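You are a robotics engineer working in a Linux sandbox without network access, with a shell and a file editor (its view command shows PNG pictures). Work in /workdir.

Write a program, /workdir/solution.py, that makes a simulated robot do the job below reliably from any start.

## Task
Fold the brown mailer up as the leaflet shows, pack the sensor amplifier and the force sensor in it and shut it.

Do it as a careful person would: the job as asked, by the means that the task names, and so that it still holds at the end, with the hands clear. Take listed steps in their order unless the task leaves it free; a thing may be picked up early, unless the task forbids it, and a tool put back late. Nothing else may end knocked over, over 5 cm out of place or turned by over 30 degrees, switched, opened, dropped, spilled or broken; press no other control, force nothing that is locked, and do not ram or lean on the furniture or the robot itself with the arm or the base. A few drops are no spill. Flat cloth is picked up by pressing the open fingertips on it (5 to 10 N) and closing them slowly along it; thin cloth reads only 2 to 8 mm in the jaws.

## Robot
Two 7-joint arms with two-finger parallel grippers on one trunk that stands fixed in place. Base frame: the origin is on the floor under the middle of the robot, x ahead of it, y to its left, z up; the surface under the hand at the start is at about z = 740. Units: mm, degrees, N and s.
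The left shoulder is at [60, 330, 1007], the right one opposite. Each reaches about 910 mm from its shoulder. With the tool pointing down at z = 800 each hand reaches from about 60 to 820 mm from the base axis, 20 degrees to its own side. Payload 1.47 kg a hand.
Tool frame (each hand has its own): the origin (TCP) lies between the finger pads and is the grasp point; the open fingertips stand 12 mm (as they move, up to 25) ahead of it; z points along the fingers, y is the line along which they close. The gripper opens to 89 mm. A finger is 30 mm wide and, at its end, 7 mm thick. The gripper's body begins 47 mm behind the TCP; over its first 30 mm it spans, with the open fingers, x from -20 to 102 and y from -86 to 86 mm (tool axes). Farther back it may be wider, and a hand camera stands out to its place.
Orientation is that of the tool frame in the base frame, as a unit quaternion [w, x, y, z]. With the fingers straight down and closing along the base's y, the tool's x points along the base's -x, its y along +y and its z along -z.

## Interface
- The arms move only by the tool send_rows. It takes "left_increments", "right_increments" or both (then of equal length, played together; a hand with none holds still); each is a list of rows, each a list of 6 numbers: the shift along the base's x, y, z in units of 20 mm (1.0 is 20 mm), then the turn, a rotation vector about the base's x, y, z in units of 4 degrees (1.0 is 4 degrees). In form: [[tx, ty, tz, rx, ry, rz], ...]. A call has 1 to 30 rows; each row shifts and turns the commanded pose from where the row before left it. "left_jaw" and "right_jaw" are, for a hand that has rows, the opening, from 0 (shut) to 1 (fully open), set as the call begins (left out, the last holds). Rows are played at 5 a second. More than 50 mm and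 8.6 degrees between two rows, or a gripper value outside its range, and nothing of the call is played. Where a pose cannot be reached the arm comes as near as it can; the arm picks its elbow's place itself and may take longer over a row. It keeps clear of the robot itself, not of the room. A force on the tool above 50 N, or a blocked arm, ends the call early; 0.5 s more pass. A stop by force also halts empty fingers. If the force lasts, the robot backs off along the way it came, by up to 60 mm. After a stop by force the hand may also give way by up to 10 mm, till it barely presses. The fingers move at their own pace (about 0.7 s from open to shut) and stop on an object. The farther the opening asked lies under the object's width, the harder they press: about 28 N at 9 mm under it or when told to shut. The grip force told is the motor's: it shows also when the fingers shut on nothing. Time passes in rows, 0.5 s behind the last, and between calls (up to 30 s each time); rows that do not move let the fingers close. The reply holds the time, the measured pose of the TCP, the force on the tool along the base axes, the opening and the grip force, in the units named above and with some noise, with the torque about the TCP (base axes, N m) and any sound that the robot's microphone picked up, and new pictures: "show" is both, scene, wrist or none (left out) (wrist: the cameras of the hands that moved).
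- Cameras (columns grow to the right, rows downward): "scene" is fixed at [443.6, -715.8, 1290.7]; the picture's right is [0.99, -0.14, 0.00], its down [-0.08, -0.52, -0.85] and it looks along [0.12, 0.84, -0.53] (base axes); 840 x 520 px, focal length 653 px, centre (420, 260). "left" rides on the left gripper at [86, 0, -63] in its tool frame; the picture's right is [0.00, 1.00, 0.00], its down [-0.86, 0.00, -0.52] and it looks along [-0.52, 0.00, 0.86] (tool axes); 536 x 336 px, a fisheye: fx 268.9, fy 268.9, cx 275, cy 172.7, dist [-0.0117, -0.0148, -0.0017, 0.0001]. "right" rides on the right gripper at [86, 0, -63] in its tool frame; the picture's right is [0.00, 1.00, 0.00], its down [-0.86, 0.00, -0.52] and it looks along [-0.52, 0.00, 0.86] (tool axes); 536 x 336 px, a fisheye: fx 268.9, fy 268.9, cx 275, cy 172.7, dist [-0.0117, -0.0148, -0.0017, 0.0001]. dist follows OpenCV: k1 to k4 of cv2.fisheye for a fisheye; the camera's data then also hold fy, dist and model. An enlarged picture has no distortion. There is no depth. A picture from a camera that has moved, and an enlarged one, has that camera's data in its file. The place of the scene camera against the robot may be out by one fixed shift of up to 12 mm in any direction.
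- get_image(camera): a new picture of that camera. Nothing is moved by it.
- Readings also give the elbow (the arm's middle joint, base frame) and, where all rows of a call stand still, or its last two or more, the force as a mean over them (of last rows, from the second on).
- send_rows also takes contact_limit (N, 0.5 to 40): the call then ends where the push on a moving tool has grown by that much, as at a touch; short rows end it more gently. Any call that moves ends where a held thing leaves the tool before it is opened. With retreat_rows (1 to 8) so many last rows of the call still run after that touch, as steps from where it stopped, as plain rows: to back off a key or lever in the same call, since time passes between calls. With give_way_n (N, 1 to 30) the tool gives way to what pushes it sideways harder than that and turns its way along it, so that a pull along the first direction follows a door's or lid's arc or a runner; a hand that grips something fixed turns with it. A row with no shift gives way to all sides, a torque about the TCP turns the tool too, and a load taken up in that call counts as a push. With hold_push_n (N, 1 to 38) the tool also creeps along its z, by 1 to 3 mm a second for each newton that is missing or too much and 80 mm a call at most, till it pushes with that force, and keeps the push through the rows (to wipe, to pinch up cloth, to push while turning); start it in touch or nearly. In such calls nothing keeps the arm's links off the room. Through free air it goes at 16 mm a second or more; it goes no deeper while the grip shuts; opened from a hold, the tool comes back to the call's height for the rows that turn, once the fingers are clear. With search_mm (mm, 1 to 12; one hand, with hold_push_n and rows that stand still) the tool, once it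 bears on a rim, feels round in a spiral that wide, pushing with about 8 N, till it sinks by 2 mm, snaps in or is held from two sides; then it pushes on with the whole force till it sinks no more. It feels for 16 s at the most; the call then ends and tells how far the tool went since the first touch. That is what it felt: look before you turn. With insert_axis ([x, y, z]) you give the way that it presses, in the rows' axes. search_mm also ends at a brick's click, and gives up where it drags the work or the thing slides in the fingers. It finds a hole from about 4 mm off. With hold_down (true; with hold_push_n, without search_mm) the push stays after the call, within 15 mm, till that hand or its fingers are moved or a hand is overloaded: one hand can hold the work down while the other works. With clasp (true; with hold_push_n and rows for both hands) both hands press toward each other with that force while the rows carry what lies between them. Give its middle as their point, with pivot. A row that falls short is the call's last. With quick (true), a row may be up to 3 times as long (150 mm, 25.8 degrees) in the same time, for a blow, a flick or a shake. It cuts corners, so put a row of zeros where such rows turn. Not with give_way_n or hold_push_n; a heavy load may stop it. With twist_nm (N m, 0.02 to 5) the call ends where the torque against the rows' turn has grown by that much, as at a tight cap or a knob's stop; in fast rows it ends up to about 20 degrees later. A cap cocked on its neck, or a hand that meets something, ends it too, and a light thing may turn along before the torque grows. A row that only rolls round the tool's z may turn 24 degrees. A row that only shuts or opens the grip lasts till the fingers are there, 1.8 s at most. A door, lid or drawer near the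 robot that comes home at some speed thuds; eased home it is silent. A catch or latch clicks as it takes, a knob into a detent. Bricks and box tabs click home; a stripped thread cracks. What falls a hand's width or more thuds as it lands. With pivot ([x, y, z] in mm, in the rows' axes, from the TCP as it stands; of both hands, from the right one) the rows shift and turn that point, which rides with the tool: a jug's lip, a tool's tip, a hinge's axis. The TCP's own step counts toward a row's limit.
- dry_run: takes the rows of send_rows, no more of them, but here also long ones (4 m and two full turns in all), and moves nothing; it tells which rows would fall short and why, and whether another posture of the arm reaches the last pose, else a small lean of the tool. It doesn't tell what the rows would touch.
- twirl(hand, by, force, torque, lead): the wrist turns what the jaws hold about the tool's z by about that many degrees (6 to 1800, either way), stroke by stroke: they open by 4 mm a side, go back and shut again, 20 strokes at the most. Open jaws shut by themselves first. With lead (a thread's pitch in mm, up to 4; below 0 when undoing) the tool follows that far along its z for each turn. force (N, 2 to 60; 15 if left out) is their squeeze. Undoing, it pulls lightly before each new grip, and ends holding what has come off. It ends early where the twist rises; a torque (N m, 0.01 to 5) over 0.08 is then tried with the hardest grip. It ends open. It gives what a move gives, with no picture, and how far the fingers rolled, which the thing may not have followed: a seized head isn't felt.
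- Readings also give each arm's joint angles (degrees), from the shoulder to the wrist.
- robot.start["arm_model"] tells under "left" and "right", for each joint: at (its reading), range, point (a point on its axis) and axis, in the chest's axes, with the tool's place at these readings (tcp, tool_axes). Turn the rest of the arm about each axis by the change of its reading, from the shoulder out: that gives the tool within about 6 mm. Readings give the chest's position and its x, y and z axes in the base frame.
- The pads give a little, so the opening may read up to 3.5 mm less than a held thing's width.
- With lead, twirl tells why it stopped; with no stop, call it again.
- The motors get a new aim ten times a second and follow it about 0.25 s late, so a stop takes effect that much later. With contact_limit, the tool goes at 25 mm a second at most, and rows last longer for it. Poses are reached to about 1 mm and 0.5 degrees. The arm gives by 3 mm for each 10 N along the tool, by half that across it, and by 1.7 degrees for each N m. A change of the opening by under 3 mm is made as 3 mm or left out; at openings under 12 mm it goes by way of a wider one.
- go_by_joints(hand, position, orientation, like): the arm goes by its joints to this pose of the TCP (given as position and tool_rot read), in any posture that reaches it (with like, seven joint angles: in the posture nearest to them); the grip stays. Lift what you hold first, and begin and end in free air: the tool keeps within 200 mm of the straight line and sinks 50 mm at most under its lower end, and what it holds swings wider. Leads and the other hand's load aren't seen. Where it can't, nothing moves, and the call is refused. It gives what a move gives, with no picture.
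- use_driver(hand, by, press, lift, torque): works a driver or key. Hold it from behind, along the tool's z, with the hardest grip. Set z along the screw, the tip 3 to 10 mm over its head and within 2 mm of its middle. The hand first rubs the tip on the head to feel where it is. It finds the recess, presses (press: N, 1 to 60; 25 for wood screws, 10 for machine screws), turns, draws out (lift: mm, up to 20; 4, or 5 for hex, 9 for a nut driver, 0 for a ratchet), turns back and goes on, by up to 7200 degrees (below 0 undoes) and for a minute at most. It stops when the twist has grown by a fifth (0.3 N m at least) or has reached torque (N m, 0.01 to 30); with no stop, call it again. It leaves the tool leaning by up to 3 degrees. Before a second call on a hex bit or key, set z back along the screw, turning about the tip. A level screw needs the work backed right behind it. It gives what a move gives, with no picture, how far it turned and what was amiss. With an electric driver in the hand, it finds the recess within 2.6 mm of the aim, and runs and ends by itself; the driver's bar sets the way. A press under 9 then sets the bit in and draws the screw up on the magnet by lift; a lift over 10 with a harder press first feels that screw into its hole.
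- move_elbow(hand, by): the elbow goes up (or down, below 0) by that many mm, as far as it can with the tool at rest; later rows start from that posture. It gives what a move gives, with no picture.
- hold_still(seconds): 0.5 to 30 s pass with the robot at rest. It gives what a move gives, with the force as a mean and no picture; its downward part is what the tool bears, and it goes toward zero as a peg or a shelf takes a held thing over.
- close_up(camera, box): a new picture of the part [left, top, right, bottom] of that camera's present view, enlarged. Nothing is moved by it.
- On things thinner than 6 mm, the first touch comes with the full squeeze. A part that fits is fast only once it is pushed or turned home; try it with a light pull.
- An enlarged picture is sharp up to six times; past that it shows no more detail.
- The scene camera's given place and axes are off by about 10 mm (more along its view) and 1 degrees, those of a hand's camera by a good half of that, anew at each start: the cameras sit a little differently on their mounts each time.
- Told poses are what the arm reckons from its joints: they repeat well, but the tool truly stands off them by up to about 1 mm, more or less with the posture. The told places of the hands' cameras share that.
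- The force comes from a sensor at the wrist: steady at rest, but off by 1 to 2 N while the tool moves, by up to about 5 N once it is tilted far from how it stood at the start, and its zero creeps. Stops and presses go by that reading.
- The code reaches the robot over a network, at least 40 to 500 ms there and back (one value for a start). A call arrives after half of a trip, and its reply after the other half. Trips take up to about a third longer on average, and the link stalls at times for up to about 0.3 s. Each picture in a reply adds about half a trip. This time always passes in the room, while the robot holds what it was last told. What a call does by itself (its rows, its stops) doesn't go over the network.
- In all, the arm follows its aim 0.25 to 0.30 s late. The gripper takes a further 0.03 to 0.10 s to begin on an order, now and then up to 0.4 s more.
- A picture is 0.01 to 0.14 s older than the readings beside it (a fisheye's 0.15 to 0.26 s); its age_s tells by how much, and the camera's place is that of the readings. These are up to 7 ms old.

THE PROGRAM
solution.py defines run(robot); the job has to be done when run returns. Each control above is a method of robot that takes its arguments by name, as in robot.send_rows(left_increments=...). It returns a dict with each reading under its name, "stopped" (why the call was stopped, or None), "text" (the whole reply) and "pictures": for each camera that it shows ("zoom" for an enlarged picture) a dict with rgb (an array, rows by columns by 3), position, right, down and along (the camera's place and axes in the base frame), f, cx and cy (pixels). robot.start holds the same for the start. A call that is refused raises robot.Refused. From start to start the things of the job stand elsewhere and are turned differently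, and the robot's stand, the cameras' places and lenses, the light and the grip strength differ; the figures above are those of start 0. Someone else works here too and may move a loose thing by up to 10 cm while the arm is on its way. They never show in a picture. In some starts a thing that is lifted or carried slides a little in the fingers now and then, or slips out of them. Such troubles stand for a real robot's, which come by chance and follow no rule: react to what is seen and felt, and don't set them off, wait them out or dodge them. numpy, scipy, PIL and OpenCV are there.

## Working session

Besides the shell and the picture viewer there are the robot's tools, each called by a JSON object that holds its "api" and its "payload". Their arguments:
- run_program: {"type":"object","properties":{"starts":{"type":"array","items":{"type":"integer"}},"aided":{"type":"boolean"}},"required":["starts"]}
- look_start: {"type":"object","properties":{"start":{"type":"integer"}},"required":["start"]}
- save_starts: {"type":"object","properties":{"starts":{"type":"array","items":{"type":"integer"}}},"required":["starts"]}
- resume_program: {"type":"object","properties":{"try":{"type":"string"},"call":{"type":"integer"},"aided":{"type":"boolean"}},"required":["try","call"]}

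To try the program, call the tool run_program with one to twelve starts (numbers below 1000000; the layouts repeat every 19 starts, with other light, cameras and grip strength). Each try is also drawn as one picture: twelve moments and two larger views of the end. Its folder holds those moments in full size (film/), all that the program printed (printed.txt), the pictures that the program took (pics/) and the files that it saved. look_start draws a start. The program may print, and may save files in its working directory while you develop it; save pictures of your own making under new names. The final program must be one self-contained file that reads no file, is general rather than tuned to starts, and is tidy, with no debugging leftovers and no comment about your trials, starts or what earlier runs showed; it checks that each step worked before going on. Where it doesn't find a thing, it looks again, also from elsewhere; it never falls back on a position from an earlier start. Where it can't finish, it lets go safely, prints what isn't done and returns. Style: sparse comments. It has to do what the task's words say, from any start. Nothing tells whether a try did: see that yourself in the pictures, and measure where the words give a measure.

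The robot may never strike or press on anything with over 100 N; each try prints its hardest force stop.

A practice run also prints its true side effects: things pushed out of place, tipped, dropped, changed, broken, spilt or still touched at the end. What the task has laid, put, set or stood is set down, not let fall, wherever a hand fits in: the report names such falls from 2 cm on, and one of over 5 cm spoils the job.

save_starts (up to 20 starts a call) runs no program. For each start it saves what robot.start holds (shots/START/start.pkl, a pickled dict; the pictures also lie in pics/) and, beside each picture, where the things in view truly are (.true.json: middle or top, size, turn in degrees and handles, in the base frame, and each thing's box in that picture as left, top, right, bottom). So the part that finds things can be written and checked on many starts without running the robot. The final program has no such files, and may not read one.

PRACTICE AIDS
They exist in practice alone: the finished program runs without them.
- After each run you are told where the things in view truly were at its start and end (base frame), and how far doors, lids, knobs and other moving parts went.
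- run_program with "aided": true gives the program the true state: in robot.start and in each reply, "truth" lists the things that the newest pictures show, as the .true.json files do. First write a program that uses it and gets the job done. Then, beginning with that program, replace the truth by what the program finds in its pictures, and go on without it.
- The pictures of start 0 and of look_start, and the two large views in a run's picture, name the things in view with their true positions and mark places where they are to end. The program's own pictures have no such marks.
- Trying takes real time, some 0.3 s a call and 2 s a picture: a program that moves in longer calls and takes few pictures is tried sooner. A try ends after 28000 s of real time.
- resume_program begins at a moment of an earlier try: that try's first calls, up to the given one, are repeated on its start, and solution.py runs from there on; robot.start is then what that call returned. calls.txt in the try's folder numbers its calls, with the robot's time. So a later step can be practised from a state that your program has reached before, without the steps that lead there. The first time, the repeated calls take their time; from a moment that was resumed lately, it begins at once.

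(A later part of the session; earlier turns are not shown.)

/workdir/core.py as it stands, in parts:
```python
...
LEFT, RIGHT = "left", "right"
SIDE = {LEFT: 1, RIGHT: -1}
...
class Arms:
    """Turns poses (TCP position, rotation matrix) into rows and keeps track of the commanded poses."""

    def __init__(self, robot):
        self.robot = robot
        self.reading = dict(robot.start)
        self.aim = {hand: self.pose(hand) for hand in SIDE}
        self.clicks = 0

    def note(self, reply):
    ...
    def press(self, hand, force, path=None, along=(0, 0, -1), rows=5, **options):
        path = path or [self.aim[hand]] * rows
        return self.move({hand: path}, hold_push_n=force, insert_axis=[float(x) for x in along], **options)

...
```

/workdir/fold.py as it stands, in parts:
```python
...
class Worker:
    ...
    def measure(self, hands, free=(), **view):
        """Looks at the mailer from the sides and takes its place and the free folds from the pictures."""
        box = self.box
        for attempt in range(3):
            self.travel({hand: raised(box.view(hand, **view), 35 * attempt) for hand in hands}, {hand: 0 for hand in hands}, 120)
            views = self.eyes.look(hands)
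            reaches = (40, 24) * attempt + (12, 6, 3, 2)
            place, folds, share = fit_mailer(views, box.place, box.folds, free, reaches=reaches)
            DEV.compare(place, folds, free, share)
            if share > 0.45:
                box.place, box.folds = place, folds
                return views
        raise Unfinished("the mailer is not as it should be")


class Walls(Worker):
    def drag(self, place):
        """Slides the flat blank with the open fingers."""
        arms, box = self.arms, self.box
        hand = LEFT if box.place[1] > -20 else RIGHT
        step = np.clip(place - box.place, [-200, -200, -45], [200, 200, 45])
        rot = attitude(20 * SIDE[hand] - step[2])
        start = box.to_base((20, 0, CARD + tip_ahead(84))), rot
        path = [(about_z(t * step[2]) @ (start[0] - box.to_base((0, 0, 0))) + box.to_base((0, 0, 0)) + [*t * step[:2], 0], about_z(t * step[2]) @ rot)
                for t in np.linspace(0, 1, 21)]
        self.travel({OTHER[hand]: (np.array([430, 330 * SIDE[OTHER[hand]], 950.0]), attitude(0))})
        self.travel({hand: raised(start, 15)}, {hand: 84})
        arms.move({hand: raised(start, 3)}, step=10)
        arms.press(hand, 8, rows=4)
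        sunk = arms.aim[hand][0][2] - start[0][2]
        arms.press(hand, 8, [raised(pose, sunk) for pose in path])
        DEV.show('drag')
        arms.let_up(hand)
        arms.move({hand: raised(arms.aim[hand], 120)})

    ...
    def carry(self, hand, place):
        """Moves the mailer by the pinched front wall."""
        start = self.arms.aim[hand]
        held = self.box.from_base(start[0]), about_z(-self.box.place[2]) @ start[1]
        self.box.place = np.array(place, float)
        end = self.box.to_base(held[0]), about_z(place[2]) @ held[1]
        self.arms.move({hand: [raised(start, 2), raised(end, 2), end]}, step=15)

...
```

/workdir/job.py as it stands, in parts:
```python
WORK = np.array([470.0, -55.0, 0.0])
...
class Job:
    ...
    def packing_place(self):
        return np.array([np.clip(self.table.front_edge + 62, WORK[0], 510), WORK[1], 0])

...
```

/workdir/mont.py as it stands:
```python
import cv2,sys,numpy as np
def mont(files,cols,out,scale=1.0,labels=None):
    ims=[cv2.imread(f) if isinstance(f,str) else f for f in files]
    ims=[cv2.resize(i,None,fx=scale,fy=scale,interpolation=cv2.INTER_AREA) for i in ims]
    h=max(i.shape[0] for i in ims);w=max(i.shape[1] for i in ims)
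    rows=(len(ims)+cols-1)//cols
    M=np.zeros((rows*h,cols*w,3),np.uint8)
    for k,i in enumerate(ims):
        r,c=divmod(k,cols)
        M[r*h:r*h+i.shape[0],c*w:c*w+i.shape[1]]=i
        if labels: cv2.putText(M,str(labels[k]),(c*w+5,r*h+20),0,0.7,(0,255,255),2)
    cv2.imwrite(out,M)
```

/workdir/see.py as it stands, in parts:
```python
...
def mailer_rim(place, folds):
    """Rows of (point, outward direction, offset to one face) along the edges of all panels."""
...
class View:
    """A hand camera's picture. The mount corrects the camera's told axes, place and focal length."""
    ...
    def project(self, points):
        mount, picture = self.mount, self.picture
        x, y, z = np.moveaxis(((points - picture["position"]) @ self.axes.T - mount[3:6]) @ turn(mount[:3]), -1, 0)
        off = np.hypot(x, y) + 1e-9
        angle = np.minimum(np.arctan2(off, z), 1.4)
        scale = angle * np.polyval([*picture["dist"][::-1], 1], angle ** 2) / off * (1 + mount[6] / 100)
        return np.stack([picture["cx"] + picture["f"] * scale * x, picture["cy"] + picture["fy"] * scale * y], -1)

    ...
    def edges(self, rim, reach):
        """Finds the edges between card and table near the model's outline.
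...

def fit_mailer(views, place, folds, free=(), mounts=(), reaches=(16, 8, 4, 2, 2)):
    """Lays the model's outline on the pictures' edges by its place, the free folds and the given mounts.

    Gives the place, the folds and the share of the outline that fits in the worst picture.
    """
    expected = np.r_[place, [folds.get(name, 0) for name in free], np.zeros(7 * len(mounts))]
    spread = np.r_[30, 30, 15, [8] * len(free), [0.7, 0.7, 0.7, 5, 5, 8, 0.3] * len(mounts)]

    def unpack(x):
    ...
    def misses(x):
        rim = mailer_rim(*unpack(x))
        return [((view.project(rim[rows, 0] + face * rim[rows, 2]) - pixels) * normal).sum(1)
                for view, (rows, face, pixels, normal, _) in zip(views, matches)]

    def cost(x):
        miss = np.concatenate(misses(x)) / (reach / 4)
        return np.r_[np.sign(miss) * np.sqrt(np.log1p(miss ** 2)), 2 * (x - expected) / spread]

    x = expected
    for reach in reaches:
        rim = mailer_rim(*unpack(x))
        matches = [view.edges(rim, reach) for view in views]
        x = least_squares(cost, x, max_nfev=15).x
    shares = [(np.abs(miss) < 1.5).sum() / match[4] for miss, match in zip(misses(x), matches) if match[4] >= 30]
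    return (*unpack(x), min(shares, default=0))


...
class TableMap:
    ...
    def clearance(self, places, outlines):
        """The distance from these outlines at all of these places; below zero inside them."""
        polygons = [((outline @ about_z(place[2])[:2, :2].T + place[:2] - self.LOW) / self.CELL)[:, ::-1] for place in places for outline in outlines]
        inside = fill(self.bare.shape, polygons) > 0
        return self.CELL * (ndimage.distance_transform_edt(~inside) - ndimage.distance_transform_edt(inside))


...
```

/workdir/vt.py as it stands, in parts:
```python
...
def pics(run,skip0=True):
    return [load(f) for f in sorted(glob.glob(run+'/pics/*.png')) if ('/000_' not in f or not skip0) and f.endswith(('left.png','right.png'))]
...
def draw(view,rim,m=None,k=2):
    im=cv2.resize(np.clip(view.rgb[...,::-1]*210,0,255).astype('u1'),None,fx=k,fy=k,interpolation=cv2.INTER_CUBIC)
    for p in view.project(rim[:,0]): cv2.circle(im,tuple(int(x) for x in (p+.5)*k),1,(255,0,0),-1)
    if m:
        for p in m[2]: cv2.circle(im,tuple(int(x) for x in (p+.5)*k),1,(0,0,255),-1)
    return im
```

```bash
        for _ in range(8):
            hand, spot, lean = self.plan_grasp(item)
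            self.stand_by(OTHER[hand])
            self.route(hand, item.grasp(hand, spot, 85, lean), 110, {hand: item.width + 30})
            item.spot = item.see(self.eyes.look([hand]), spot, (150, 150), cell=0.8)
            DEV.item(item)
            if item.spot is None:
                self.search(item)
                continue
            same_hand, now, _ = self.plan_grasp(item)
            if same_hand != hand or np.abs(now - spot).max() > 12:
                continue
            arms.move({hand: item.grasp(hand, now, 32, lean)}, step=25)
            if arms.move({hand: item.grasp(hand, now, GRIP_HEIGHT, lean)}, step=5, contact_limit=6):
                arms.grip(hand, 0)
                arms.move({hand: item.grasp(hand, now, 45, lean)}, step=15)
                if self.holds(hand, item):
                    return hand, lean
            arms.move({hand: arms.aim[hand]}, {hand: FULL})
            arms.move({hand: item.grasp(hand, now, 85, lean)})
        raise Unfinished("the %s could not be picked up" % item.name)

    def stand_by(self, hand):
        goal = np.array([430, WORK[1] + 300 * SIDE[hand], TABLE + 170]), attitude(0)
        if np.linalg.norm(self.arms.aim[hand][0] - goal[0]) > 10:
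            self.route(hand, goal, 150)

    def put(self, item, hand, lean, goal, floor, height, opening):
        """Sets the held item down at the goal; tells whether it got there."""
        arms = self.arms
        self.route(hand, item.grasp(hand, goal, height, lean), height - 15)
        aim = np.array(goal, float)
        for _ in range(3):
            if not self.holds(hand, item):
                break
            seen = item.see(self.eyes.look([hand]), aim, (70, 70), height - GRIP_HEIGHT, 0.8)
            DEV.held(item, seen, aim)
            if seen is not None:
                along = about_z(goal[2])[:2, 0]
                aim[:2] += along * ((goal[:2] - seen[:2]) @ along)
            arms.move({hand: item.grasp(hand, aim, height, lean)})
            arms.move({hand: item.grasp(hand, aim, floor + GRIP_HEIGHT - 4, lean)}, step=5, contact_limit=4)
            DEV.show('set', [hand])
            if not self.holds(hand, item):
                break
            if arms.pose(hand)[0][2] < item.grasp(hand, aim, floor + GRIP_HEIGHT + 10, lean)[0][2]:
                arms.grip(hand, item.width + opening)
                arms.move({hand: item.grasp(hand, aim, 90, lean)}, step=20)
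                item.spot = np.array(goal, float)
                return True
            arms.move({hand: item.grasp(hand, aim, height, lean)}, step=20)
        else:
            raise Unfinished("the %s could not be set down" % item.name)
        arms.move({hand: raised(arms.aim[hand], 60)})
        self.search(item)
        return False

    def park(self, item, table, allowed, unwanted):
        """Moves the item to the nearest bare place that is allowed, and if possible not unwanted."""
        own = np.linalg.norm(table.points[..., :2] - item.spot[:2], axis=2)
        bare = table.CELL * ndimage.distance_transform_edt(table.bare | (own < item.radius + 8))
        fits = allowed & (bare > item.radius + 10)
        cost = own + table.points[..., 0] + 1000 * unwanted - 3 * np.minimum(bare, item.radius + 30)
        spots = [np.r_[point[:2], 0] for point in table.points[fits][np.argsort(cost[fits])]]
        hand, _, lean = self.plan_grasp(item)
        spot = next((spot for spot in spots if min(spare_reach(hand, item.grasp(hand, spot, 85, angle)) for angle in (lean, PACKING_LEAN)) > 20), None)
        if spot is None:
            raise Unfinished("there is no room for the %s" % item.name)
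        DEV.say('park', item.name, item.spot, spot)
        self.put(item, *self.pick(item), spot, 0, 50, 20)

    def is_packed(self, item, views):
        spot = item.see(views, self.box.place, (90, 110), CARD, 0.8)
        if spot is not None:
            item.spot = spot
            u, v, _ = self.box.from_base([*spot[:2], 0])
            DEV.say('packed?', item.name, np.array([u, v, spot[2]]))
            return abs(u) < 25 and abs(v) < 56
        return False

    def pack(self, item, side):
        for _ in range(4):
            hand, lean = self.pick(item)
            goal = np.r_[self.box.to_base((3, 28.5 * side, 0))[:2], self.box.place[2]]
            self.put(item, hand, lean, goal, CARD, 88, 5)
            if self.is_packed(item, self.measure([hand], ("lid",), target=(-20, 0, 0), lean=35)):
                return
            self.search(item)
        raise Unfinished("the %s would not go in" % item.name)
E
cat > job.py <<'E'


WORK = np.array([470.0, -55.0, 0.0])
BLANK = [panel[3] for panel in PANELS.values()]
HANDS_ROOM = strip(-135, 130, -310, 310)
TABLE_LOOKS = [(560, -35, 165, 0, 5, 0, 390), (670, -45, 200, 0, 5, 180, 330)]
SPARE_LOOKS = [(440, -45, 230, 0, 10, 0, 380), (600, -45, 330, 0, 0, 0, 350), (720, -45, 140, 0, 12, 180, 350)]


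class Job:
    def __init__(self, robot):
        self.arms, self.box = Arms(robot), Box()
        self.eyes = Eyes(self.arms)
        self.walls, self.packer, self.lid = (kind(self.arms, self.eyes, self.box) for kind in (Walls, Packer, Lid))
        self.items = Item("sensor amplifier", amplifiers, 42, 41, 55), Item("force sensor", force_sensors, 50, 25, 30)
        self.table = None

    def survey(self):
        """Finds the flat blank, the items and the bare table. The blank also shows how the cameras sit."""
        for attempt in range(4):
            views = [view for look in TABLE_LOOKS + SPARE_LOOKS[:attempt] for view in self.eyes.look_at_table(*look)]
            place, score = search_blank(views)
            x, y = np.clip(place[:2] + 50 * about_z(place[2])[:2, 0], (450, -130), (570, 80))
            views += self.eyes.look_at_table(x, y, 0, 90, 45, 90, 280) + self.eyes.look_at_table(x, y, 130, 180, 0, 0, 270)
            self.box.place, _, share = fit_mailer(views, place, {}, mounts=list(self.eyes.mounts.values()))
            for item in self.items:
                item.spot = item.see(views)
                DEV.item(item)
            DEV.compare(self.box.place, {}, (), share, score)
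            if share > 0.5 and all(item.spot is not None for item in self.items):
                self.table = TableMap(views)
                return
        raise Unfinished("the blank and the two items were not all found")

    def packing_place(self):
        return np.array([np.clip(self.table.front_edge + 62, WORK[0], 510), WORK[1], 0])

    def lay_out(self):
        """Slides the blank to where both hands reach it and clears the room around it."""
        for hand in sorted(SIDE, key=lambda hand: SIDE[hand] * self.arms.aim[hand][0][1]):
            self.arms.go_by_joints(hand, (np.array([440, 270 * SIDE[hand], 1000.0]), attitude(90 * SIDE[hand])))
        for _ in range(9):
            self.survey()
            table, place = self.table, self.box.place
            in_place = np.all(np.abs(place - WORK) < (8, 10, 3))
            room = table.clearance([place if in_place else WORK, self.packing_place()], BLANK + [HANDS_ROOM])
            path = room if in_place else table.clearance(np.linspace(place, WORK, 12), BLANK)
            blank = table.clearance([place], BLANK)

            def rides(item):
                return not in_place and blank[table.cell(item.spot)] < -8 and np.linalg.norm(item.spot[:2] - place[:2]) > 130

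            in_way = [item for item in self.items if path[table.cell(item.spot)] < item.room and not rides(item)]
            for item in in_way:
                apart = [np.linalg.norm(table.points[..., :2] - other.spot[:2], axis=2) > 120 for other in self.items if other is not item]
                self.packer.park(item, table, (path > item.room + 6) & apart[0], room < item.room + 6)
            if in_way:
                self.walls.travel({hand: raised(self.arms.aim[hand], 100) for hand in SIDE})
            elif in_place:
                return
            else:
                self.walls.drag(WORK)

    def raise_walls(self):
        walls = self.walls
        walls.raise_front(RIGHT)
        walls.measure([LEFT], ("front",))
        walls.swing(RIGHT)
        walls.measure([LEFT], ("back", "lid"))
        walls.crease_front(RIGHT)
        walls.measure([LEFT], ("back", "lid"))
        walls.carry(RIGHT, self.packing_place())

    def fold_ears(self):
        walls = self.walls
        for hand in (LEFT, RIGHT):
            if hand == RIGHT:
                walls.swap_pinch(LEFT)
            walls.measure([hand], ("back", "lid"))
            walls.fold_ear(hand, 1)
            walls.fold_ear(hand, -1)
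            DEV.ears(hand)

    def roll_sides(self):
        walls = self.walls
        walls.right_back_wall(RIGHT)
        walls.measure([RIGHT], ("back", "lid"))
        walls.roll_side(RIGHT)
        walls.measure([RIGHT], ("back", "lid"))
        walls.swap_pinch(RIGHT)
        walls.measure([LEFT], ("back", "lid"))
        walls.roll_side(LEFT)
        walls.measure([LEFT], ("back", "lid"))
        walls.unpinch(RIGHT)
        walls.measure(list(SIDE), ("back", "lid"))

    def pack(self):
        for item, side in zip(self.items, (1, -1)):
            self.packer.pack(item, side)

    def fold_flaps(self):
        lid, arms = self.lid, self.arms
        lid.measure(list(SIDE), ("back", "lid"))
        lid.pinch_wing(RIGHT)
        lid.fold_wing(LEFT)
        lid.fold_tuck(LEFT)
        lid.hold_side(LEFT)
        arms.grip(RIGHT, 50)
        arms.back_off(RIGHT, 85)
        lid.fold_wing(RIGHT, along=34, approach=False)
        arms.grip(LEFT, 26)
        arms.back_off(LEFT, 60)
        lid.measure(list(SIDE), ("back", "lid", "tuck", "left wing", "right wing"), target=(0, 20, 70), lean=52)

    def shut(self):
        lid = self.lid
        lid.close(RIGHT)
        lid.measure(list(SIDE), ("lid",))
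        lid.press_shut(RIGHT)
        lid.measure(list(SIDE), ("lid",))


def run(robot):
    job = Job(robot)
    DEV.attach(robot, job)
    steps = [
        ("laying the blank out", job.lay_out),
        ("raising the front and back wall", job.raise_walls),
        ("folding the ears in", job.fold_ears),
        ("rolling the side walls over", job.roll_sides),
        ("packing the amplifier and the force sensor", job.pack),
        ("folding the lid's wings and tuck", job.fold_flaps),
        ("shutting the lid", job.shut),
    ]
    steps = DEV.steps(steps)
    for index, (_, step) in enumerate(steps):
        try:
            step()
        except (Unfinished, robot.Refused) as reason:
            print("Stopped because %s. Not done: %s." % (reason, "; ".join(name for name, _ in steps[index:])))
            return
    print("The mailer is folded, packed and shut.")
E
python3 - <<'E'
s=open('core.py').read()
s=s.replace('''        self.aim = {hand: self.pose(hand) for hand in SIDE}

''','''        self.aim = {hand: self.pose(hand) for hand in SIDE}
        self.clicks = 0

    def note(self, reply):
        self.reading.update(reply)
        self.clicks += any("heard" in line and "click" in line for line in reply["text"].splitlines())

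''')
s=s.replace("self.reading.update(self.robot.","self.note(self.robot.")
open('core.py','w').write(s)
s=open('fold.py').read()
s=s.replace('''    def clicked(self):
        return "click" in self.arms.reading["text"]

''','')
open('fold.py','w').write(s)
d=open('old/devx.py').read()
head=d[:d.index('class Dev:')]
open('devx.py','w').write(head+'''FIX.update({'lid':(104.2,0)})
class Dev:
    FIRST,LAST,STATE=0,9,None
    def attach(s,robot,job):
        import json
        s.r=robot;s.job=job;s.a=arms=job.arms;s.box=job.box;s.T={};s.fresh={};s.gap=s.slack=s.near=999;s.n=0;s.log=open('log.txt','w')
        s.aided='truth' in robot.start
        for n in('send_rows','hold_still','get_image','go_by_joints'):
            def wrap(n):
                f=getattr(robot,n)
                def g(**k):
                    rep=f(**k);s.n+=1
                    if n=='get_image':
                        for t in rep.get('truth') or []: s.T[t['name']]=t;s.fresh[t['name']]=t
                    else:
                        if n!='hold_still': s.fresh={}
                        extra=[l[:110] for l in rep['text'].split('\\n') if l and not l.startswith(('left_','right_','clock','chest','left joints','right joints'))]
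                        if extra: print('  #%d'%s.n,extra)
                    return rep
                return g
            setattr(s,n,wrap(n))
        arms.robot=s
        om=arms.move
        def move(paths,jaws=None,**k):
            s.check(paths,jaws or {})
            ok=om(paths,jaws,**k)
            if not ok and 'contact_limit' not in k and not (k.get('step')==20 and not arms.reading['stopped']): print('  !! #%d'%s.n,list(paths),(arms.reading['stopped'] or 'astray')[:100],[(arms.pose(h)[0]-(p[-1] if isinstance(p,list) else p)[0]) for h,p in paths.items()])
            return ok
        arms.move=move
    def steps(s,steps):
        import pickle,base64
        job=s.job
        if s.STATE:
            st=pickle.loads(base64.b64decode(s.STATE));job.box.place,job.box.folds=st['place'],st['folds']
            for h in SIDE: job.eyes.mounts[h][:]=st['mounts'][h]
            for i,p in zip(job.items,st['spots']): i.spot=p
            job.arms.aim=st['aim'];s.n=st['n']
            if st['edge']: job.table=type('T',(),{'front_edge':st['edge']})
        def wrap(k,name,f):
            def g():
                st=dict(place=job.box.place,folds=job.box.folds,mounts=job.eyes.mounts,spots=[i.spot for i in job.items],aim=job.arms.aim,edge=job.table and job.table.front_edge,n=s.n)
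                open('state%d.txt'%k,'wb').write(base64.b64encode(pickle.dumps(st)))
                print('== %d %s #%d t%.0f'%(k,f.__name__,s.n,s.a.reading['clock']),'gap %.0f slack %.0f'%(s.gap,s.slack));s.gap=s.slack=999
                f()
            return name,g
        return [wrap(k,*x) for k,x in enumerate(steps)][s.FIRST:s.LAST+1]
    def check(s,paths,jaws):
        if not paths: return
        P=s.a.subdivide({h:p if isinstance(p,list) else [p] for h,p in paths.items()},40)
        H={h:hand_points(jaws.get(h,s.a.width(h))) for h in SIDE}
        for i in range(len(list(P.values())[0])):
            q={h:P[h][i] if h in P else s.a.aim[h] for h in SIDE}
            if np.linalg.norm(q[LEFT][0]-q[RIGHT][0])<330:
                W={h:H[h]@q[h][1].T+q[h][0] for h in SIDE}
                s.gap=min(s.gap,cKDTree(W[LEFT]).query(W[RIGHT],distance_upper_bound=100)[0].min())
            for h in P: s.slack=min(s.slack,spare_reach(h,q[h]))
    def true_place(s):
        A=[];B=[];m=s.fresh.get('brown mailer')
        for t in s.fresh.values():
            n=t['name'][13:]
            if n in FIX and (n!='lid' or 'back' not in s.box.folds): A.append(FIX[n]);B.append(t['pivot'][:2])
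        if m is None: return np.full(3,np.nan)
        A=np.array(A+[(0,0)],float);B=np.array(B+[m['centre'][:2]],float);a=(m['yaw']+180)%180-90
        if len(A)>2:
            x=A-A.mean(0);y=B-B.mean(0)
            a=np.clip((a+np.degrees(np.arctan2((x[:,0]*y[:,1]-x[:,1]*y[:,0]).sum(),(x*y).sum())))/2,a-.5,a+.5)
        return np.r_[(B-A@about_z(a)[:2,:2].T).mean(0),a]
    def compare(s,place,folds,free,share,score=None):
        import json
        t=s.true_place();A={t['name'][13:].replace(' wall','').replace(' flap','').replace('lid wing','wing'):t['now'] for t in s.fresh.values() if 'now' in t}
        print('#%d'%s.n,place,'err',place-t if s.aided else '','q%.2f'%share,' '.join('%s %.0f'%(n,folds[n])+('/%.0f'%A[n] if n in A else '') for n in free),'score %.2f'%score if score else '')
        s.log.write(json.dumps(dict(n=s.n,place=list(place),folds=folds,true=list(t),angles=A,prior=[list(s.box.place),s.box.folds],mounts={h:list(m) for h,m in s.job.eyes.mounts.items()}))+'\\n');s.log.flush()
        new={short('brown mailer '+n):round(a) for n,a in A.items() if n not in free}
        old=getattr(s,'old',{});ch={n:a for n,a in new.items() if abs(a-old.get(n,0))>1.5};s.old={**old,**ch}
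        if ch: print('    ',' '.join('%s %d'%x for x in sorted(ch.items())))
    def item(s,item):
        t=s.T.get(item.name)
        print('   ',item.name[:6],item.spot,(item.spot-[*t['centre'][:2],0 if item.round else item.spot[2]-((item.spot[2]-t['yaw']+90)%180-90)]) if t and item.spot is not None else '')
    def held(s,item,seen,aim):
        t=s.fresh.get(item.name)
        print('    held',None if seen is None else seen-aim,t and (np.array(t['centre'][:2])-aim[:2],t['tilt']))
    def ears(s,hand):
        w=s.job.walls;b=s.box
        for t,rot,dist in(((0,70,30),attitude(90,35,90),200),((40,90,20),attitude(0,20,180),240),((-30,90,20),about_z(-25)@attitude(90,45,70),240)):
            w.travel({hand:b.tool(hand,*view_pose(t,rot,dist))},{hand:0},120) if t[0]!=40 else w.travel({hand:b.tool(hand,*view_pose((40,150,20),rot,300))},{hand:0},120)
            s.job.eyes.look([hand]);s.compare(b.place,b.folds,(),0)
        w.travel({hand:b.view(hand)})
    def say(s,*a): print('   ',*a)
    def show(s,tag='',hands=(LEFT,RIGHT)):
        o=[]
        for h in hands:
            p,R=s.a.pose(h);w=s.a.width(h);q=s.box.from_base(p+tip_ahead(w)*R[:,2])
            if q[2]<130: o.append('%s %s F%s w%.1f'%(h[0].upper(),q,about_z(-s.box.place[2])@s.a.force(h),w))
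        print('  ',tag,*[' '.join(x.split()) for x in o])
DEV=Dev()
''')
E
cat > rp.sh <<'E'
# sh rp.sh [first last [rundir]] : development build
cat core.py see.py fold.py lid.py pack.py job.py devx.py > solution.py
if [ -n "$1" ]; then echo "Dev.FIRST,Dev.LAST=$1,$2" >> solution.py; fi
if [ -n "$3" ]; then echo "Dev.STATE='$(cat $3/state$1.txt)'" >> solution.py; python3 -c "
import pickle,base64;print('resume at call',pickle.loads(base64.b64decode(open('$3/state$1.txt').read()))['n'])"; fi
python3 -m pyflakes solution.py 2>/dev/null; python3 -c "import solution"
E
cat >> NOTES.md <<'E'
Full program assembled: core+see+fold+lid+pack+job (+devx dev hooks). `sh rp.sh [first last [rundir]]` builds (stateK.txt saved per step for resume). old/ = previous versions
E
sh rp.sh 0 0
```

```text
(no output)
```

{"api": "run_program", "payload": {"starts": [2], "aided": true}}

```text
start 2: the program ran to its end; ended at 386 s after 220 calls; force stops 0; side effects: none; picture: runs/042_start2/film.png
truly, at the start (base frame, mm): brown mailer middle [588.0, -48.0, 741.0], turned -128.0 degrees; sensor amplifier middle [712.0, 263.0, 748.0], turned 139.0 degrees; brown mailer inside top [592.0, -51.0, 742.0], turned -128.0 degrees; force sensor middle [705.0, -188.0, 751.0], turned 71.0 degrees; brown mailer right back ear middle [585.0, -171.0, 741.0], turned to 0.0 degrees (shut 90.0, open 0.0); brown mailer right lid wing middle [648.0, -214.0, 741.0], turned to 0.0 degrees (shut 90.0, open 0.0); brown mailer right inner wall middle [482.0, -183.0, 741.0], turned to -0.0 degrees (shut 90.0, open 0.0); brown mailer right wall top middle [501.0, -159.0, 741.0], turned to -0.0 degrees (shut 90.0, open 0.0); red bridge middle [628.0, 430.0, 745.0], turned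 -75.0 degrees; brown mailer right outer wall middle [520.0, -135.0, 741.0], turned to 0.0 degrees (shut 90.0, open 0.0); brown mailer left front ear middle [592.0, 74.0, 741.0], turned to -0.0 degrees (shut 90.0, open 0.0); end cap middle [723.0, 400.0, 747.0], turned -90.0 degrees; brown mailer left inner wall middle [695.0, 87.0, 741.0], turned to -0.0 degrees (shut 90.0, open 0.0); brown mailer back wall middle [647.0, -95.0, 741.0], turned to -0.0 degrees (shut 90.0, open 0.0); brown mailer lid middle [705.0, -140.0, 741.0], turned to -0.0 degrees (shut 90.0, open 0.0); brown mailer left wall top middle [676.0, 63.0, 741.0], turned to -0.0 degrees (shut 90.0, open 0.0)
truly, at the end (base frame, mm): brown mailer middle [471.0, -51.0, 741.0], turned -93.0 degrees; sensor amplifier middle [712.0, 263.0, 748.0], turned 139.0 degrees; brown mailer inside top [475.0, -51.0, 742.0], turned -93.0 degrees; force sensor middle [646.0, -99.0, 751.0], turned 106.0 degrees; brown mailer back wall middle [546.0, -55.0, 741.0], turned to 0.0 degrees (shut 90.0, open 0.0); brown mailer front wall middle [397.0, -46.0, 741.0], turned to 0.4 degrees (shut 90.0, open 0.0); brown mailer right back ear middle [539.0, -153.0, 741.0], turned to 0.5 degrees (shut 90.0, open 0.0); brown mailer right outer wall middle [465.0, -160.0, 741.0], turned to 0.1 degrees (shut 90.0, open 0.0); brown mailer left back ear middle [550.0, 43.0, 741.0], turned to 0.6 degrees (shut 90.0, open 0.0); brown mailer left outer wall middle [478.0, 59.0, 741.0], turned to 0.0 degrees (shut 90.0, open 0.0); brown mailer lid middle [620.0, -59.0, 741.0], turned to -0.0 degrees (shut 90.0, open 0.0); brown mailer right front ear middle [393.0, -144.0, 741.0], turned to 0.7 degrees (shut 90.0, open 0.0); brown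 mailer left front ear middle [404.0, 52.0, 741.0], turned to -0.2 degrees (shut 90.0, open 0.0); brown mailer right wall top middle [463.0, -192.0, 741.0], turned to 0.0 degrees (shut 90.0, open 0.0); brown mailer left wall top middle [480.0, 90.0, 741.0], turned to 0.1 degrees (shut 90.0, open 0.0); brown mailer right lid wing middle [615.0, -153.0, 741.0], turned to 0.2 degrees (shut 90.0, open 0.0)
truly, parts that move: brown mailer right back ear turns from 90 (shut) to 0 (open) degrees: 0 at the start, 0 to 0.5 on the way, 0.5 at the end; brown mailer right lid wing turns from 90 (shut) to 0 (open) degrees: 0 at the start, 0 to 0.2 on the way, 0.2 at the end; brown mailer right inner wall turns from 90 (shut) to 0 (open) degrees: -0 at the start, -0 to 0.1 on the way, 0.1 at the end; brown mailer right wall top turns from 90 (shut) to 0 (open) degrees: -0 at the start, -0 to 0.1 on the way, 0 at the end; brown mailer right outer wall turns from 90 (shut) to 0 (open) degrees: 0 at the start, 0 to 0.2 on the way, 0.1 at the end; brown mailer left front ear turns from 90 (shut) to 0 (open) degrees: -0 at the start, -0.2 to -0 on the way, -0.2 at the end; brown mailer left inner wall turns from 90 (shut) to 0 (open) degrees: -0 at the start, -0 to -0 on the way, 0 at the end; brown mailer back wall turns from 90 (shut) to 0 (open) degrees: -0 at the start, -0 to -0 on the way, 0 at the end
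49 ['stopped in row 2 (right hand): the held thing left the tool; the commanded pose is now the measured one']
    sensor [712.5 263.1 139.8] [0.5 0.1 0.8]
    force  [ 654.5 -105.5    0. ] [2.5 0.5 0. ]
#67 [484.1 -43.   -8. ] err [ 1.6 -0.1  0. ] q0.65  score 0.66
   drag R [11.6 -9.8 2.8] F[3. 1.2 8.2] w85.0
  #73 ['stopped in row 2 (right hand): the held thing left the tool; the commanded pose is now the measured one']
    sensor [712.3 263.3 139.8] [0.3 0.3 0.8]
    force  [ 650. -104.    0.] [ 2. -1.  0.]
#91 [477.8 -47.   -5.4] err [ 1.8 -0.4  0.4] q0.72  score 0.65
  #96 ['stopped in row 10 (right hand): the held thing left the tool; the commanded pose is now the measured one']
   drag R [16.5 -5.6 2.8] F[3. 0.6 8.2] w85.0
  #98 ['stopped in row 2 (right hand): the held thing left the tool; the commanded pose is now the measured one']
    sensor [711.8 263.5 139.4] [-0.2  0.5  0.4]
    force  [648.5 -99.5   0. ] [2.5 1.5 0. ]
#116 [474.8 -49.   -4.1] err [ 1.8 -0.4 -0. ] q0.53  score 0.65
   drag R [18.9 -3.1 2.5] F[1.8 1.9 7.8] w85.0
  #122 ['stopped in row 2 (right hand): the held thing left the tool; the commanded pose is now the measured one']
    sensor [711.6 263.4 139.4] [-0.4  0.4  0.4]
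    force  [ 648.5 -101.     0. ] [ 2.5 -1.   0. ]
#140 [474.  -50.1  -3.6] err [ 1.7 -0.4  0.4] q0.66  score 0.65
   drag R [19.3 -2.3 2.3] F[1.9 2. 8. ] w85.0
  #146 ['stopped in row 2 (right hand): the held thing left the tool; the commanded pose is now the measured one']
    sensor [711.9 263.  139.4] [-0.1 -0.   0.4]
    force  [ 648.5 -101.     0. ] [ 2.5 -1.   0. ]
#164 [473.5 -50.7  -3.4] err [ 1.5 -0.7  0.4] q0.75  score 0.65
   drag R [19.1 -2.3 2.2] F[2.1 2.5 8. ] w85.0
  #170 ['stopped in row 2 (right hand): the held thing left the tool; the commanded pose is now the measured one']
    sensor [711.7 262.9 139.4] [-0.3 -0.1  0.4]
    force  [ 647. -101.    0.] [ 1. -1.  0.]
#188 [473.  -51.1  -3.2] err [ 1.5 -0.8  0.4] q0.81  score 0.64
   drag R [20.3 -0.9 2.1] F[1.6 0.7 9.1] w85.0
  #194 ['stopped in row 2 (right hand): the held thing left the tool; the commanded pose is now the measured one']
    sensor [712.5 263.1 138.8] [ 0.5  0.1 -0.2]
    force  [ 647. -101.    0.] [ 1. -2.  0.]
#212 [472.9 -51.   -3.2] err [ 1.4 -0.6 -0.1] q0.88  score 0.64
   drag R [20.3 -0.8 2.2] F[1.3 1.5 8.8] w85.0
  #218 ['stopped in row 2 (right hand): the held thing left the tool; the commanded pose is now the measured one']
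The mailer is folded, packed and shut.
```

```bash
cd /workdir && head -14 runs/042*/printed.txt; cat > t6.py <<'E'
from vt import *
import sys
run=glob.glob('runs/%03d*%s'%(int(sys.argv[1]),sys.argv[4] if len(sys.argv)>4 else ''))[0];L=[json.loads(l) for l in open(run+'/log.txt')]
P=pics(run);print([p['name'] for p in P[:10]])
k=int(sys.argv[2]);e=L[k];V=[View(p,np.array(e['mounts'][p['hand']])) for p in P[8*k:8*k+8]]
rim=mailer_rim(e['place'],{});ims=[]
for v in V:
    m=v.edges(rim,2);r=((v.project(rim[m[0],0]+m[1]*rim[m[0],2])-m[2])*m[3]).sum(1);print(v.picture['name'],len(r),m[4],np.median(abs(r)).round(2),np.median(r).round(2));ims.append(draw(v,rim,m))
print(np.array([[*l['mounts']['left'],*l['mounts']['right']] for l in L]))
mont([ims[int(i)] for i in sys.argv[3].split(',')],2,'v/a.png',.75)
E
python3 t6.py 42 4 2,3,4,7
```

```text
== 0 lay_out #0 t0 gap 999 slack 999
    sensor [712.2 263.1 139.1] [0.2 0.1 0.1]
    force  [ 708.5 -186.5    0. ] [3.5 1.5 0. ]
#18 [589.9 -48.1 -38. ] err [1.7 0.3 0.1] q0.69  score 0.79
   drag R [-71.5 -64.7 -1.4] F[2.4 1.9 6.1] w86.6
  #24 ['stopped in row 2 (right hand): the held thing left the tool; the commanded pose is now the measured one']
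    sensor [712.  263.  139.4] [ 0.  -0.   0.4]
    force  [ 669.5 -129.5    0. ] [ 2.5 -1.5  0. ]
#42 [514.  -34.7 -18.6] err [ 1.5 -0.5  0.4] q0.64  score 0.71
  #47 ['stopped in row 10 (right hand): the held thing left the tool; the commanded pose is now the measured one']
   drag R [-11.9 -25.1 2.2] F[3. 1.5 7.7] w85.0
  #49 ['stopped in row 2 (right hand): the held thing left the tool; the commanded pose is now the measured one']
    sensor [712.5 263.1 139.8] [0.5 0.1 0.8]
    force  [ 654.5 -105.5    0. ] [2.5 0.5 0. ]
['006_left', '007_right', '011_left', '012_right', '016_left', '017_right', '021_left', '022_right', '037_left', '038_right']
129_left 244 235 0.22 0.09
130_right 237 234 0.15 -0.0
133_left 194 201 0.17 0.11
134_right 183 183 0.24 -0.12
138_left 199 227 1.37 1.19
139_right 223 224 1.21 -0.54
142_left 178 191 0.22 0.03
143_right 175 170 0.2 0.04
[[ 0.68  0.25 -0.39 -3.08 -3.65  4.95 -0.06  0.14  0.14  0.1   3.75  1.99  7.25  0.11]
 [ 0.6   0.28 -0.37 -3.47 -4.14  4.87 -0.06  0.03  0.2   0.02  3.52  1.11  7.9  -0.11]
 [ 0.49  0.32 -0.33 -3.7  -4.62  4.5  -0.01  0.13  0.24  0.06  3.1   1.85  7.3   0.03]
 [ 0.53  0.3  -0.37 -3.36 -4.07  3.28  0.03  0.12  0.28  0.02  2.92  1.57  7.73 -0.05]
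 [ 0.65  0.21 -0.41 -2.67 -3.39  3.65 -0.01  0.12  0.29  0.11  2.75  1.74  7.24  0.  ]
 [ 0.65  0.25 -0.44 -3.   -3.4   3.26  0.07  0.21  0.33  0.07  2.69  2.17  7.57 -0.03]
 [ 0.72  0.22 -0.38 -2.84 -2.87  3.25  0.07  0.13  0.28  0.06  2.84  2.    7.52 -0.11]
 [ 0.72  0.24 -0.38 -3.09 -2.92  3.21  0.08  0.13  0.34  0.05  2.52  2.25  7.22 -0.08]
 [ 0.65  0.22 -0.3  -3.18 -3.2   2.4   0.2   0.13  0.27  0.08  2.77  2.25  7.2  -0.11]]
```

View /workdir/v/a.png

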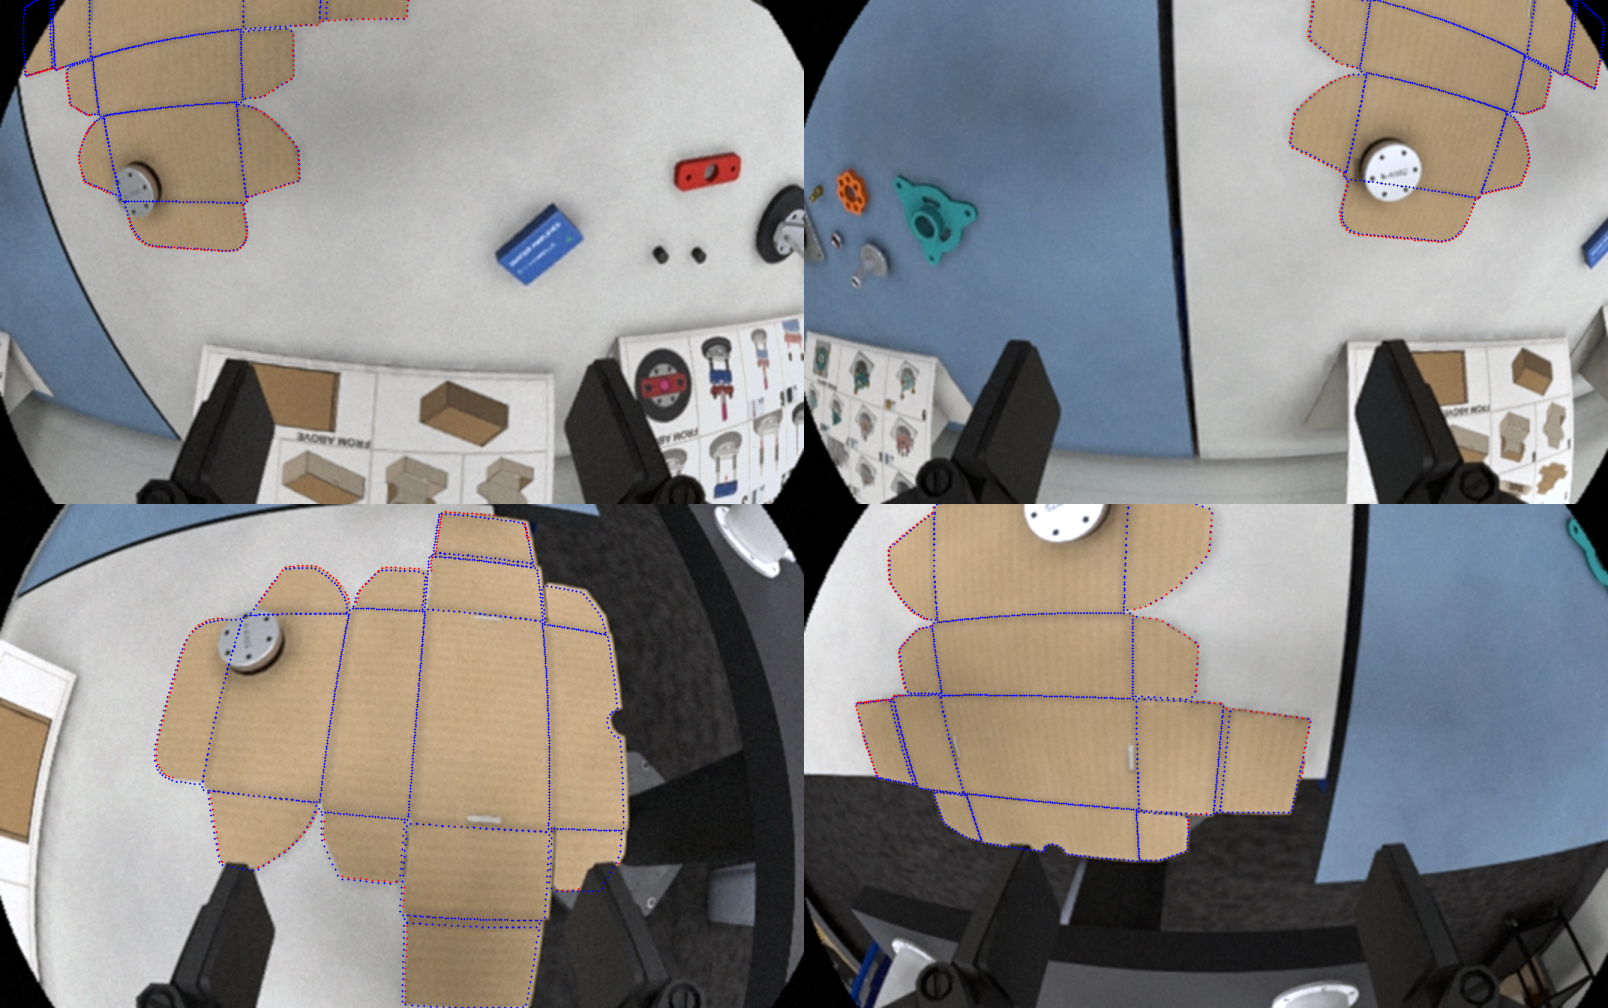

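```bash
cd /workdir && cat > t7.py <<'E'
from vt import *
import sys
run=glob.glob('runs/042*')[0];L=[json.loads(l) for l in open(run+'/log.txt')];P=pics(run)
def go(k,extra):
    e=L[k];M={h:np.array(e['mounts'][h]) for h in SIDE};V=[View(dict(p),M[p['hand']]) for p in P[8*k:8*k+8]]
    rim=mailer_rim(e['place'],{});m=[v.edges(rim,4) for v in V]
    base=[dict(v.picture) for v in V]
    def res(x):
        M[LEFT][:]=x[3:10];M[RIGHT][:]=x[10:17];r=mailer_rim(x[:3],{});r[:,0,2]+=x[17]
        r[:,0,2]+=x[24]*(r[:,0,0]-500)/100+x[25]*(r[:,0,1])/100
        o=[]
        for j,(v,b,(i,f,px,n,_)) in enumerate(zip(V,base,m)):
            s=18+3*(b['hand']==RIGHT);v.picture['cx']=b['cx']+x[s];v.picture['cy']=b['cy']+x[s+1];v.picture['dist']=b['dist']+[x[s+2]/100,0,0,0]
            v.picture['position']=b['position']+x[26+3*j:29+3*j]
            o.append(((v.project(r[i,0]+f*r[i,2])-px)*n).sum(1))
        return o
    sig=np.r_[[.7,.7,.7,5,5,8,extra.get('f',.3)]*2,extra.get('z',1e-3),[extra.get('c',1e-3),extra.get('c',1e-3),extra.get('k',1e-3)]*2,[extra.get('t',1e-3)]*2,[extra.get('p',1e-3)]*24]
    x=least_squares(lambda x:np.r_[np.concatenate(res(x))/.5,2*x[3:]/sig],np.r_[e['place'],M[LEFT],M[RIGHT],np.zeros(33)],loss='soft_l1',f_scale=2,x_scale=np.r_[1,1,1,sig]).x
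    print(k,extra,'err',x[:3]-e['true'],'mad',np.array([np.median(abs(r)) for r in res(x)]),'\n   ',x[3:10],x[10:17],x[17:26][abs(x[17:26])>.01],x[26:].reshape(-1,3).T if 'p' in extra else '')
for ex in ({},{'z':5},{'f':2},{'c':3,'k':2,'f':2},{'z':5,'t':1},{'p':1}): go(4,ex)
E
python3 t7.py
```

```text
4 {} err [ 1.66 -0.24 -0.1 ] mad [0.23 0.19 0.23 0.48 0.98 0.95 0.52 0.38] 
    [ 0.66  0.21 -0.28 -3.36 -2.99  2.81  0.14] [0.29 0.27 0.16 2.4  2.89 7.45 0.02] [] 
4 {'z': 5} err [ 1.47 -0.33 -0.08] mad [0.24 0.18 0.36 0.28 0.8  0.57 0.33 0.34] 
    [ 0.75  0.22 -0.29 -3.48 -1.7   2.03 -0.12] [ 0.27  0.31  0.14  2.15  3.54  6.76 -0.25] [2.37] 
4 {'f': 2} err [ 1.66 -0.24 -0.1 ] mad [0.23 0.19 0.24 0.48 0.97 0.95 0.51 0.38] 
    [ 0.66  0.21 -0.28 -3.33 -2.97  2.65  0.17] [0.29 0.27 0.16 2.4  2.89 7.44 0.02] [] 
4 {'c': 3, 'k': 2, 'f': 2} err [ 1.61 -0.15 -0.15] mad [0.2  0.21 0.33 0.47 0.82 0.81 0.45 0.39] 
    [ 0.3   0.73 -0.24 -3.   -2.79 -0.85  1.34] [-0.01 -0.18  0.17  2.43  4.02  9.09 -0.68] [ 2.71  1.59 -0.63 -1.85  2.15  0.51] 
4 {'z': 5, 't': 1} err [ 1.45 -0.35 -0.09] mad [0.25 0.19 0.34 0.28 0.79 0.57 0.38 0.4 ] 
    [ 0.72  0.21 -0.28 -3.45 -1.86  1.91 -0.06] [ 0.3   0.31  0.15  2.12  3.7   7.01 -0.32] [2.45 0.04 0.22] 
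4 {'p': 1} err [ 1.97 -0.17 -0.29] mad [0.26 0.14 0.16 0.14 0.22 0.16 0.16 0.15] 
    [ 0.92  0.03 -0.16 -2.17 -1.1   5.6  -0.29] [ 0.08  0.01  0.29  3.88  1.6   7.47 -0.06] [] [[ 0.2  -0.62  0.31 -1.38  2.11 -0.69  2.14 -0.43]
 [ 0.38  0.38  0.    0.17  0.7  -1.39 -0.53 -0.18]
 [ 0.34  0.01 -0.22  0.22 -0.07 -0.8  -0.62 -0.48]]
```

```bash
cd /workdir && python3 - <<'E'
import re
s=open('job.py').read()
s=s.replace("< (8, 10, 3))","< (22, 22, 9))").replace("table.clearance([place if in_place else WORK, self.packing_place()]","table.clearance([place if in_place else WORK, WORK, self.packing_place()]")
s=s.replace('''        walls.measure([LEFT], ("front",))
''','''        walls.carry(RIGHT, WORK)
        walls.measure([LEFT], ("front",))
''')
open('job.py','w').write(s)
s=open('fold.py').read()
s=s.replace("arms.press(hand, 8, rows=4)","arms.press(hand, 16, rows=4)").replace("arms.press(hand, 8, [raised","arms.press(hand, 16, [raised")
open('fold.py','w').write(s)
s=open('see.py').read()
s=s.replace("miss = np.concatenate(misses(x)) / (reach / 4)","miss = np.concatenate(misses(x)) / max(1.0, reach / 4)").replace("(np.abs(miss) < 1.5).sum()","(np.abs(miss) < 2).sum()").replace("reaches=(16, 8, 4, 2, 2)","reaches=(16, 8, 4, 3)")
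open('see.py','w').write(s)
s=open('fold.py').read()
s=s.replace("(12, 6, 3, 2)","(12, 6, 3, 3)")
open('fold.py','w').write(s)
s=open('devx.py').read()
s=s.replace("if extra: print('  #%d'%s.n,extra)","if extra: print('  #%d'%s.n,' | '.join(extra).replace('; the commanded pose is now the measured one','').replace('stopped in ',''))")
open('devx.py','w').write(s)
E
sh rp.sh
```

```text
(no output)
```

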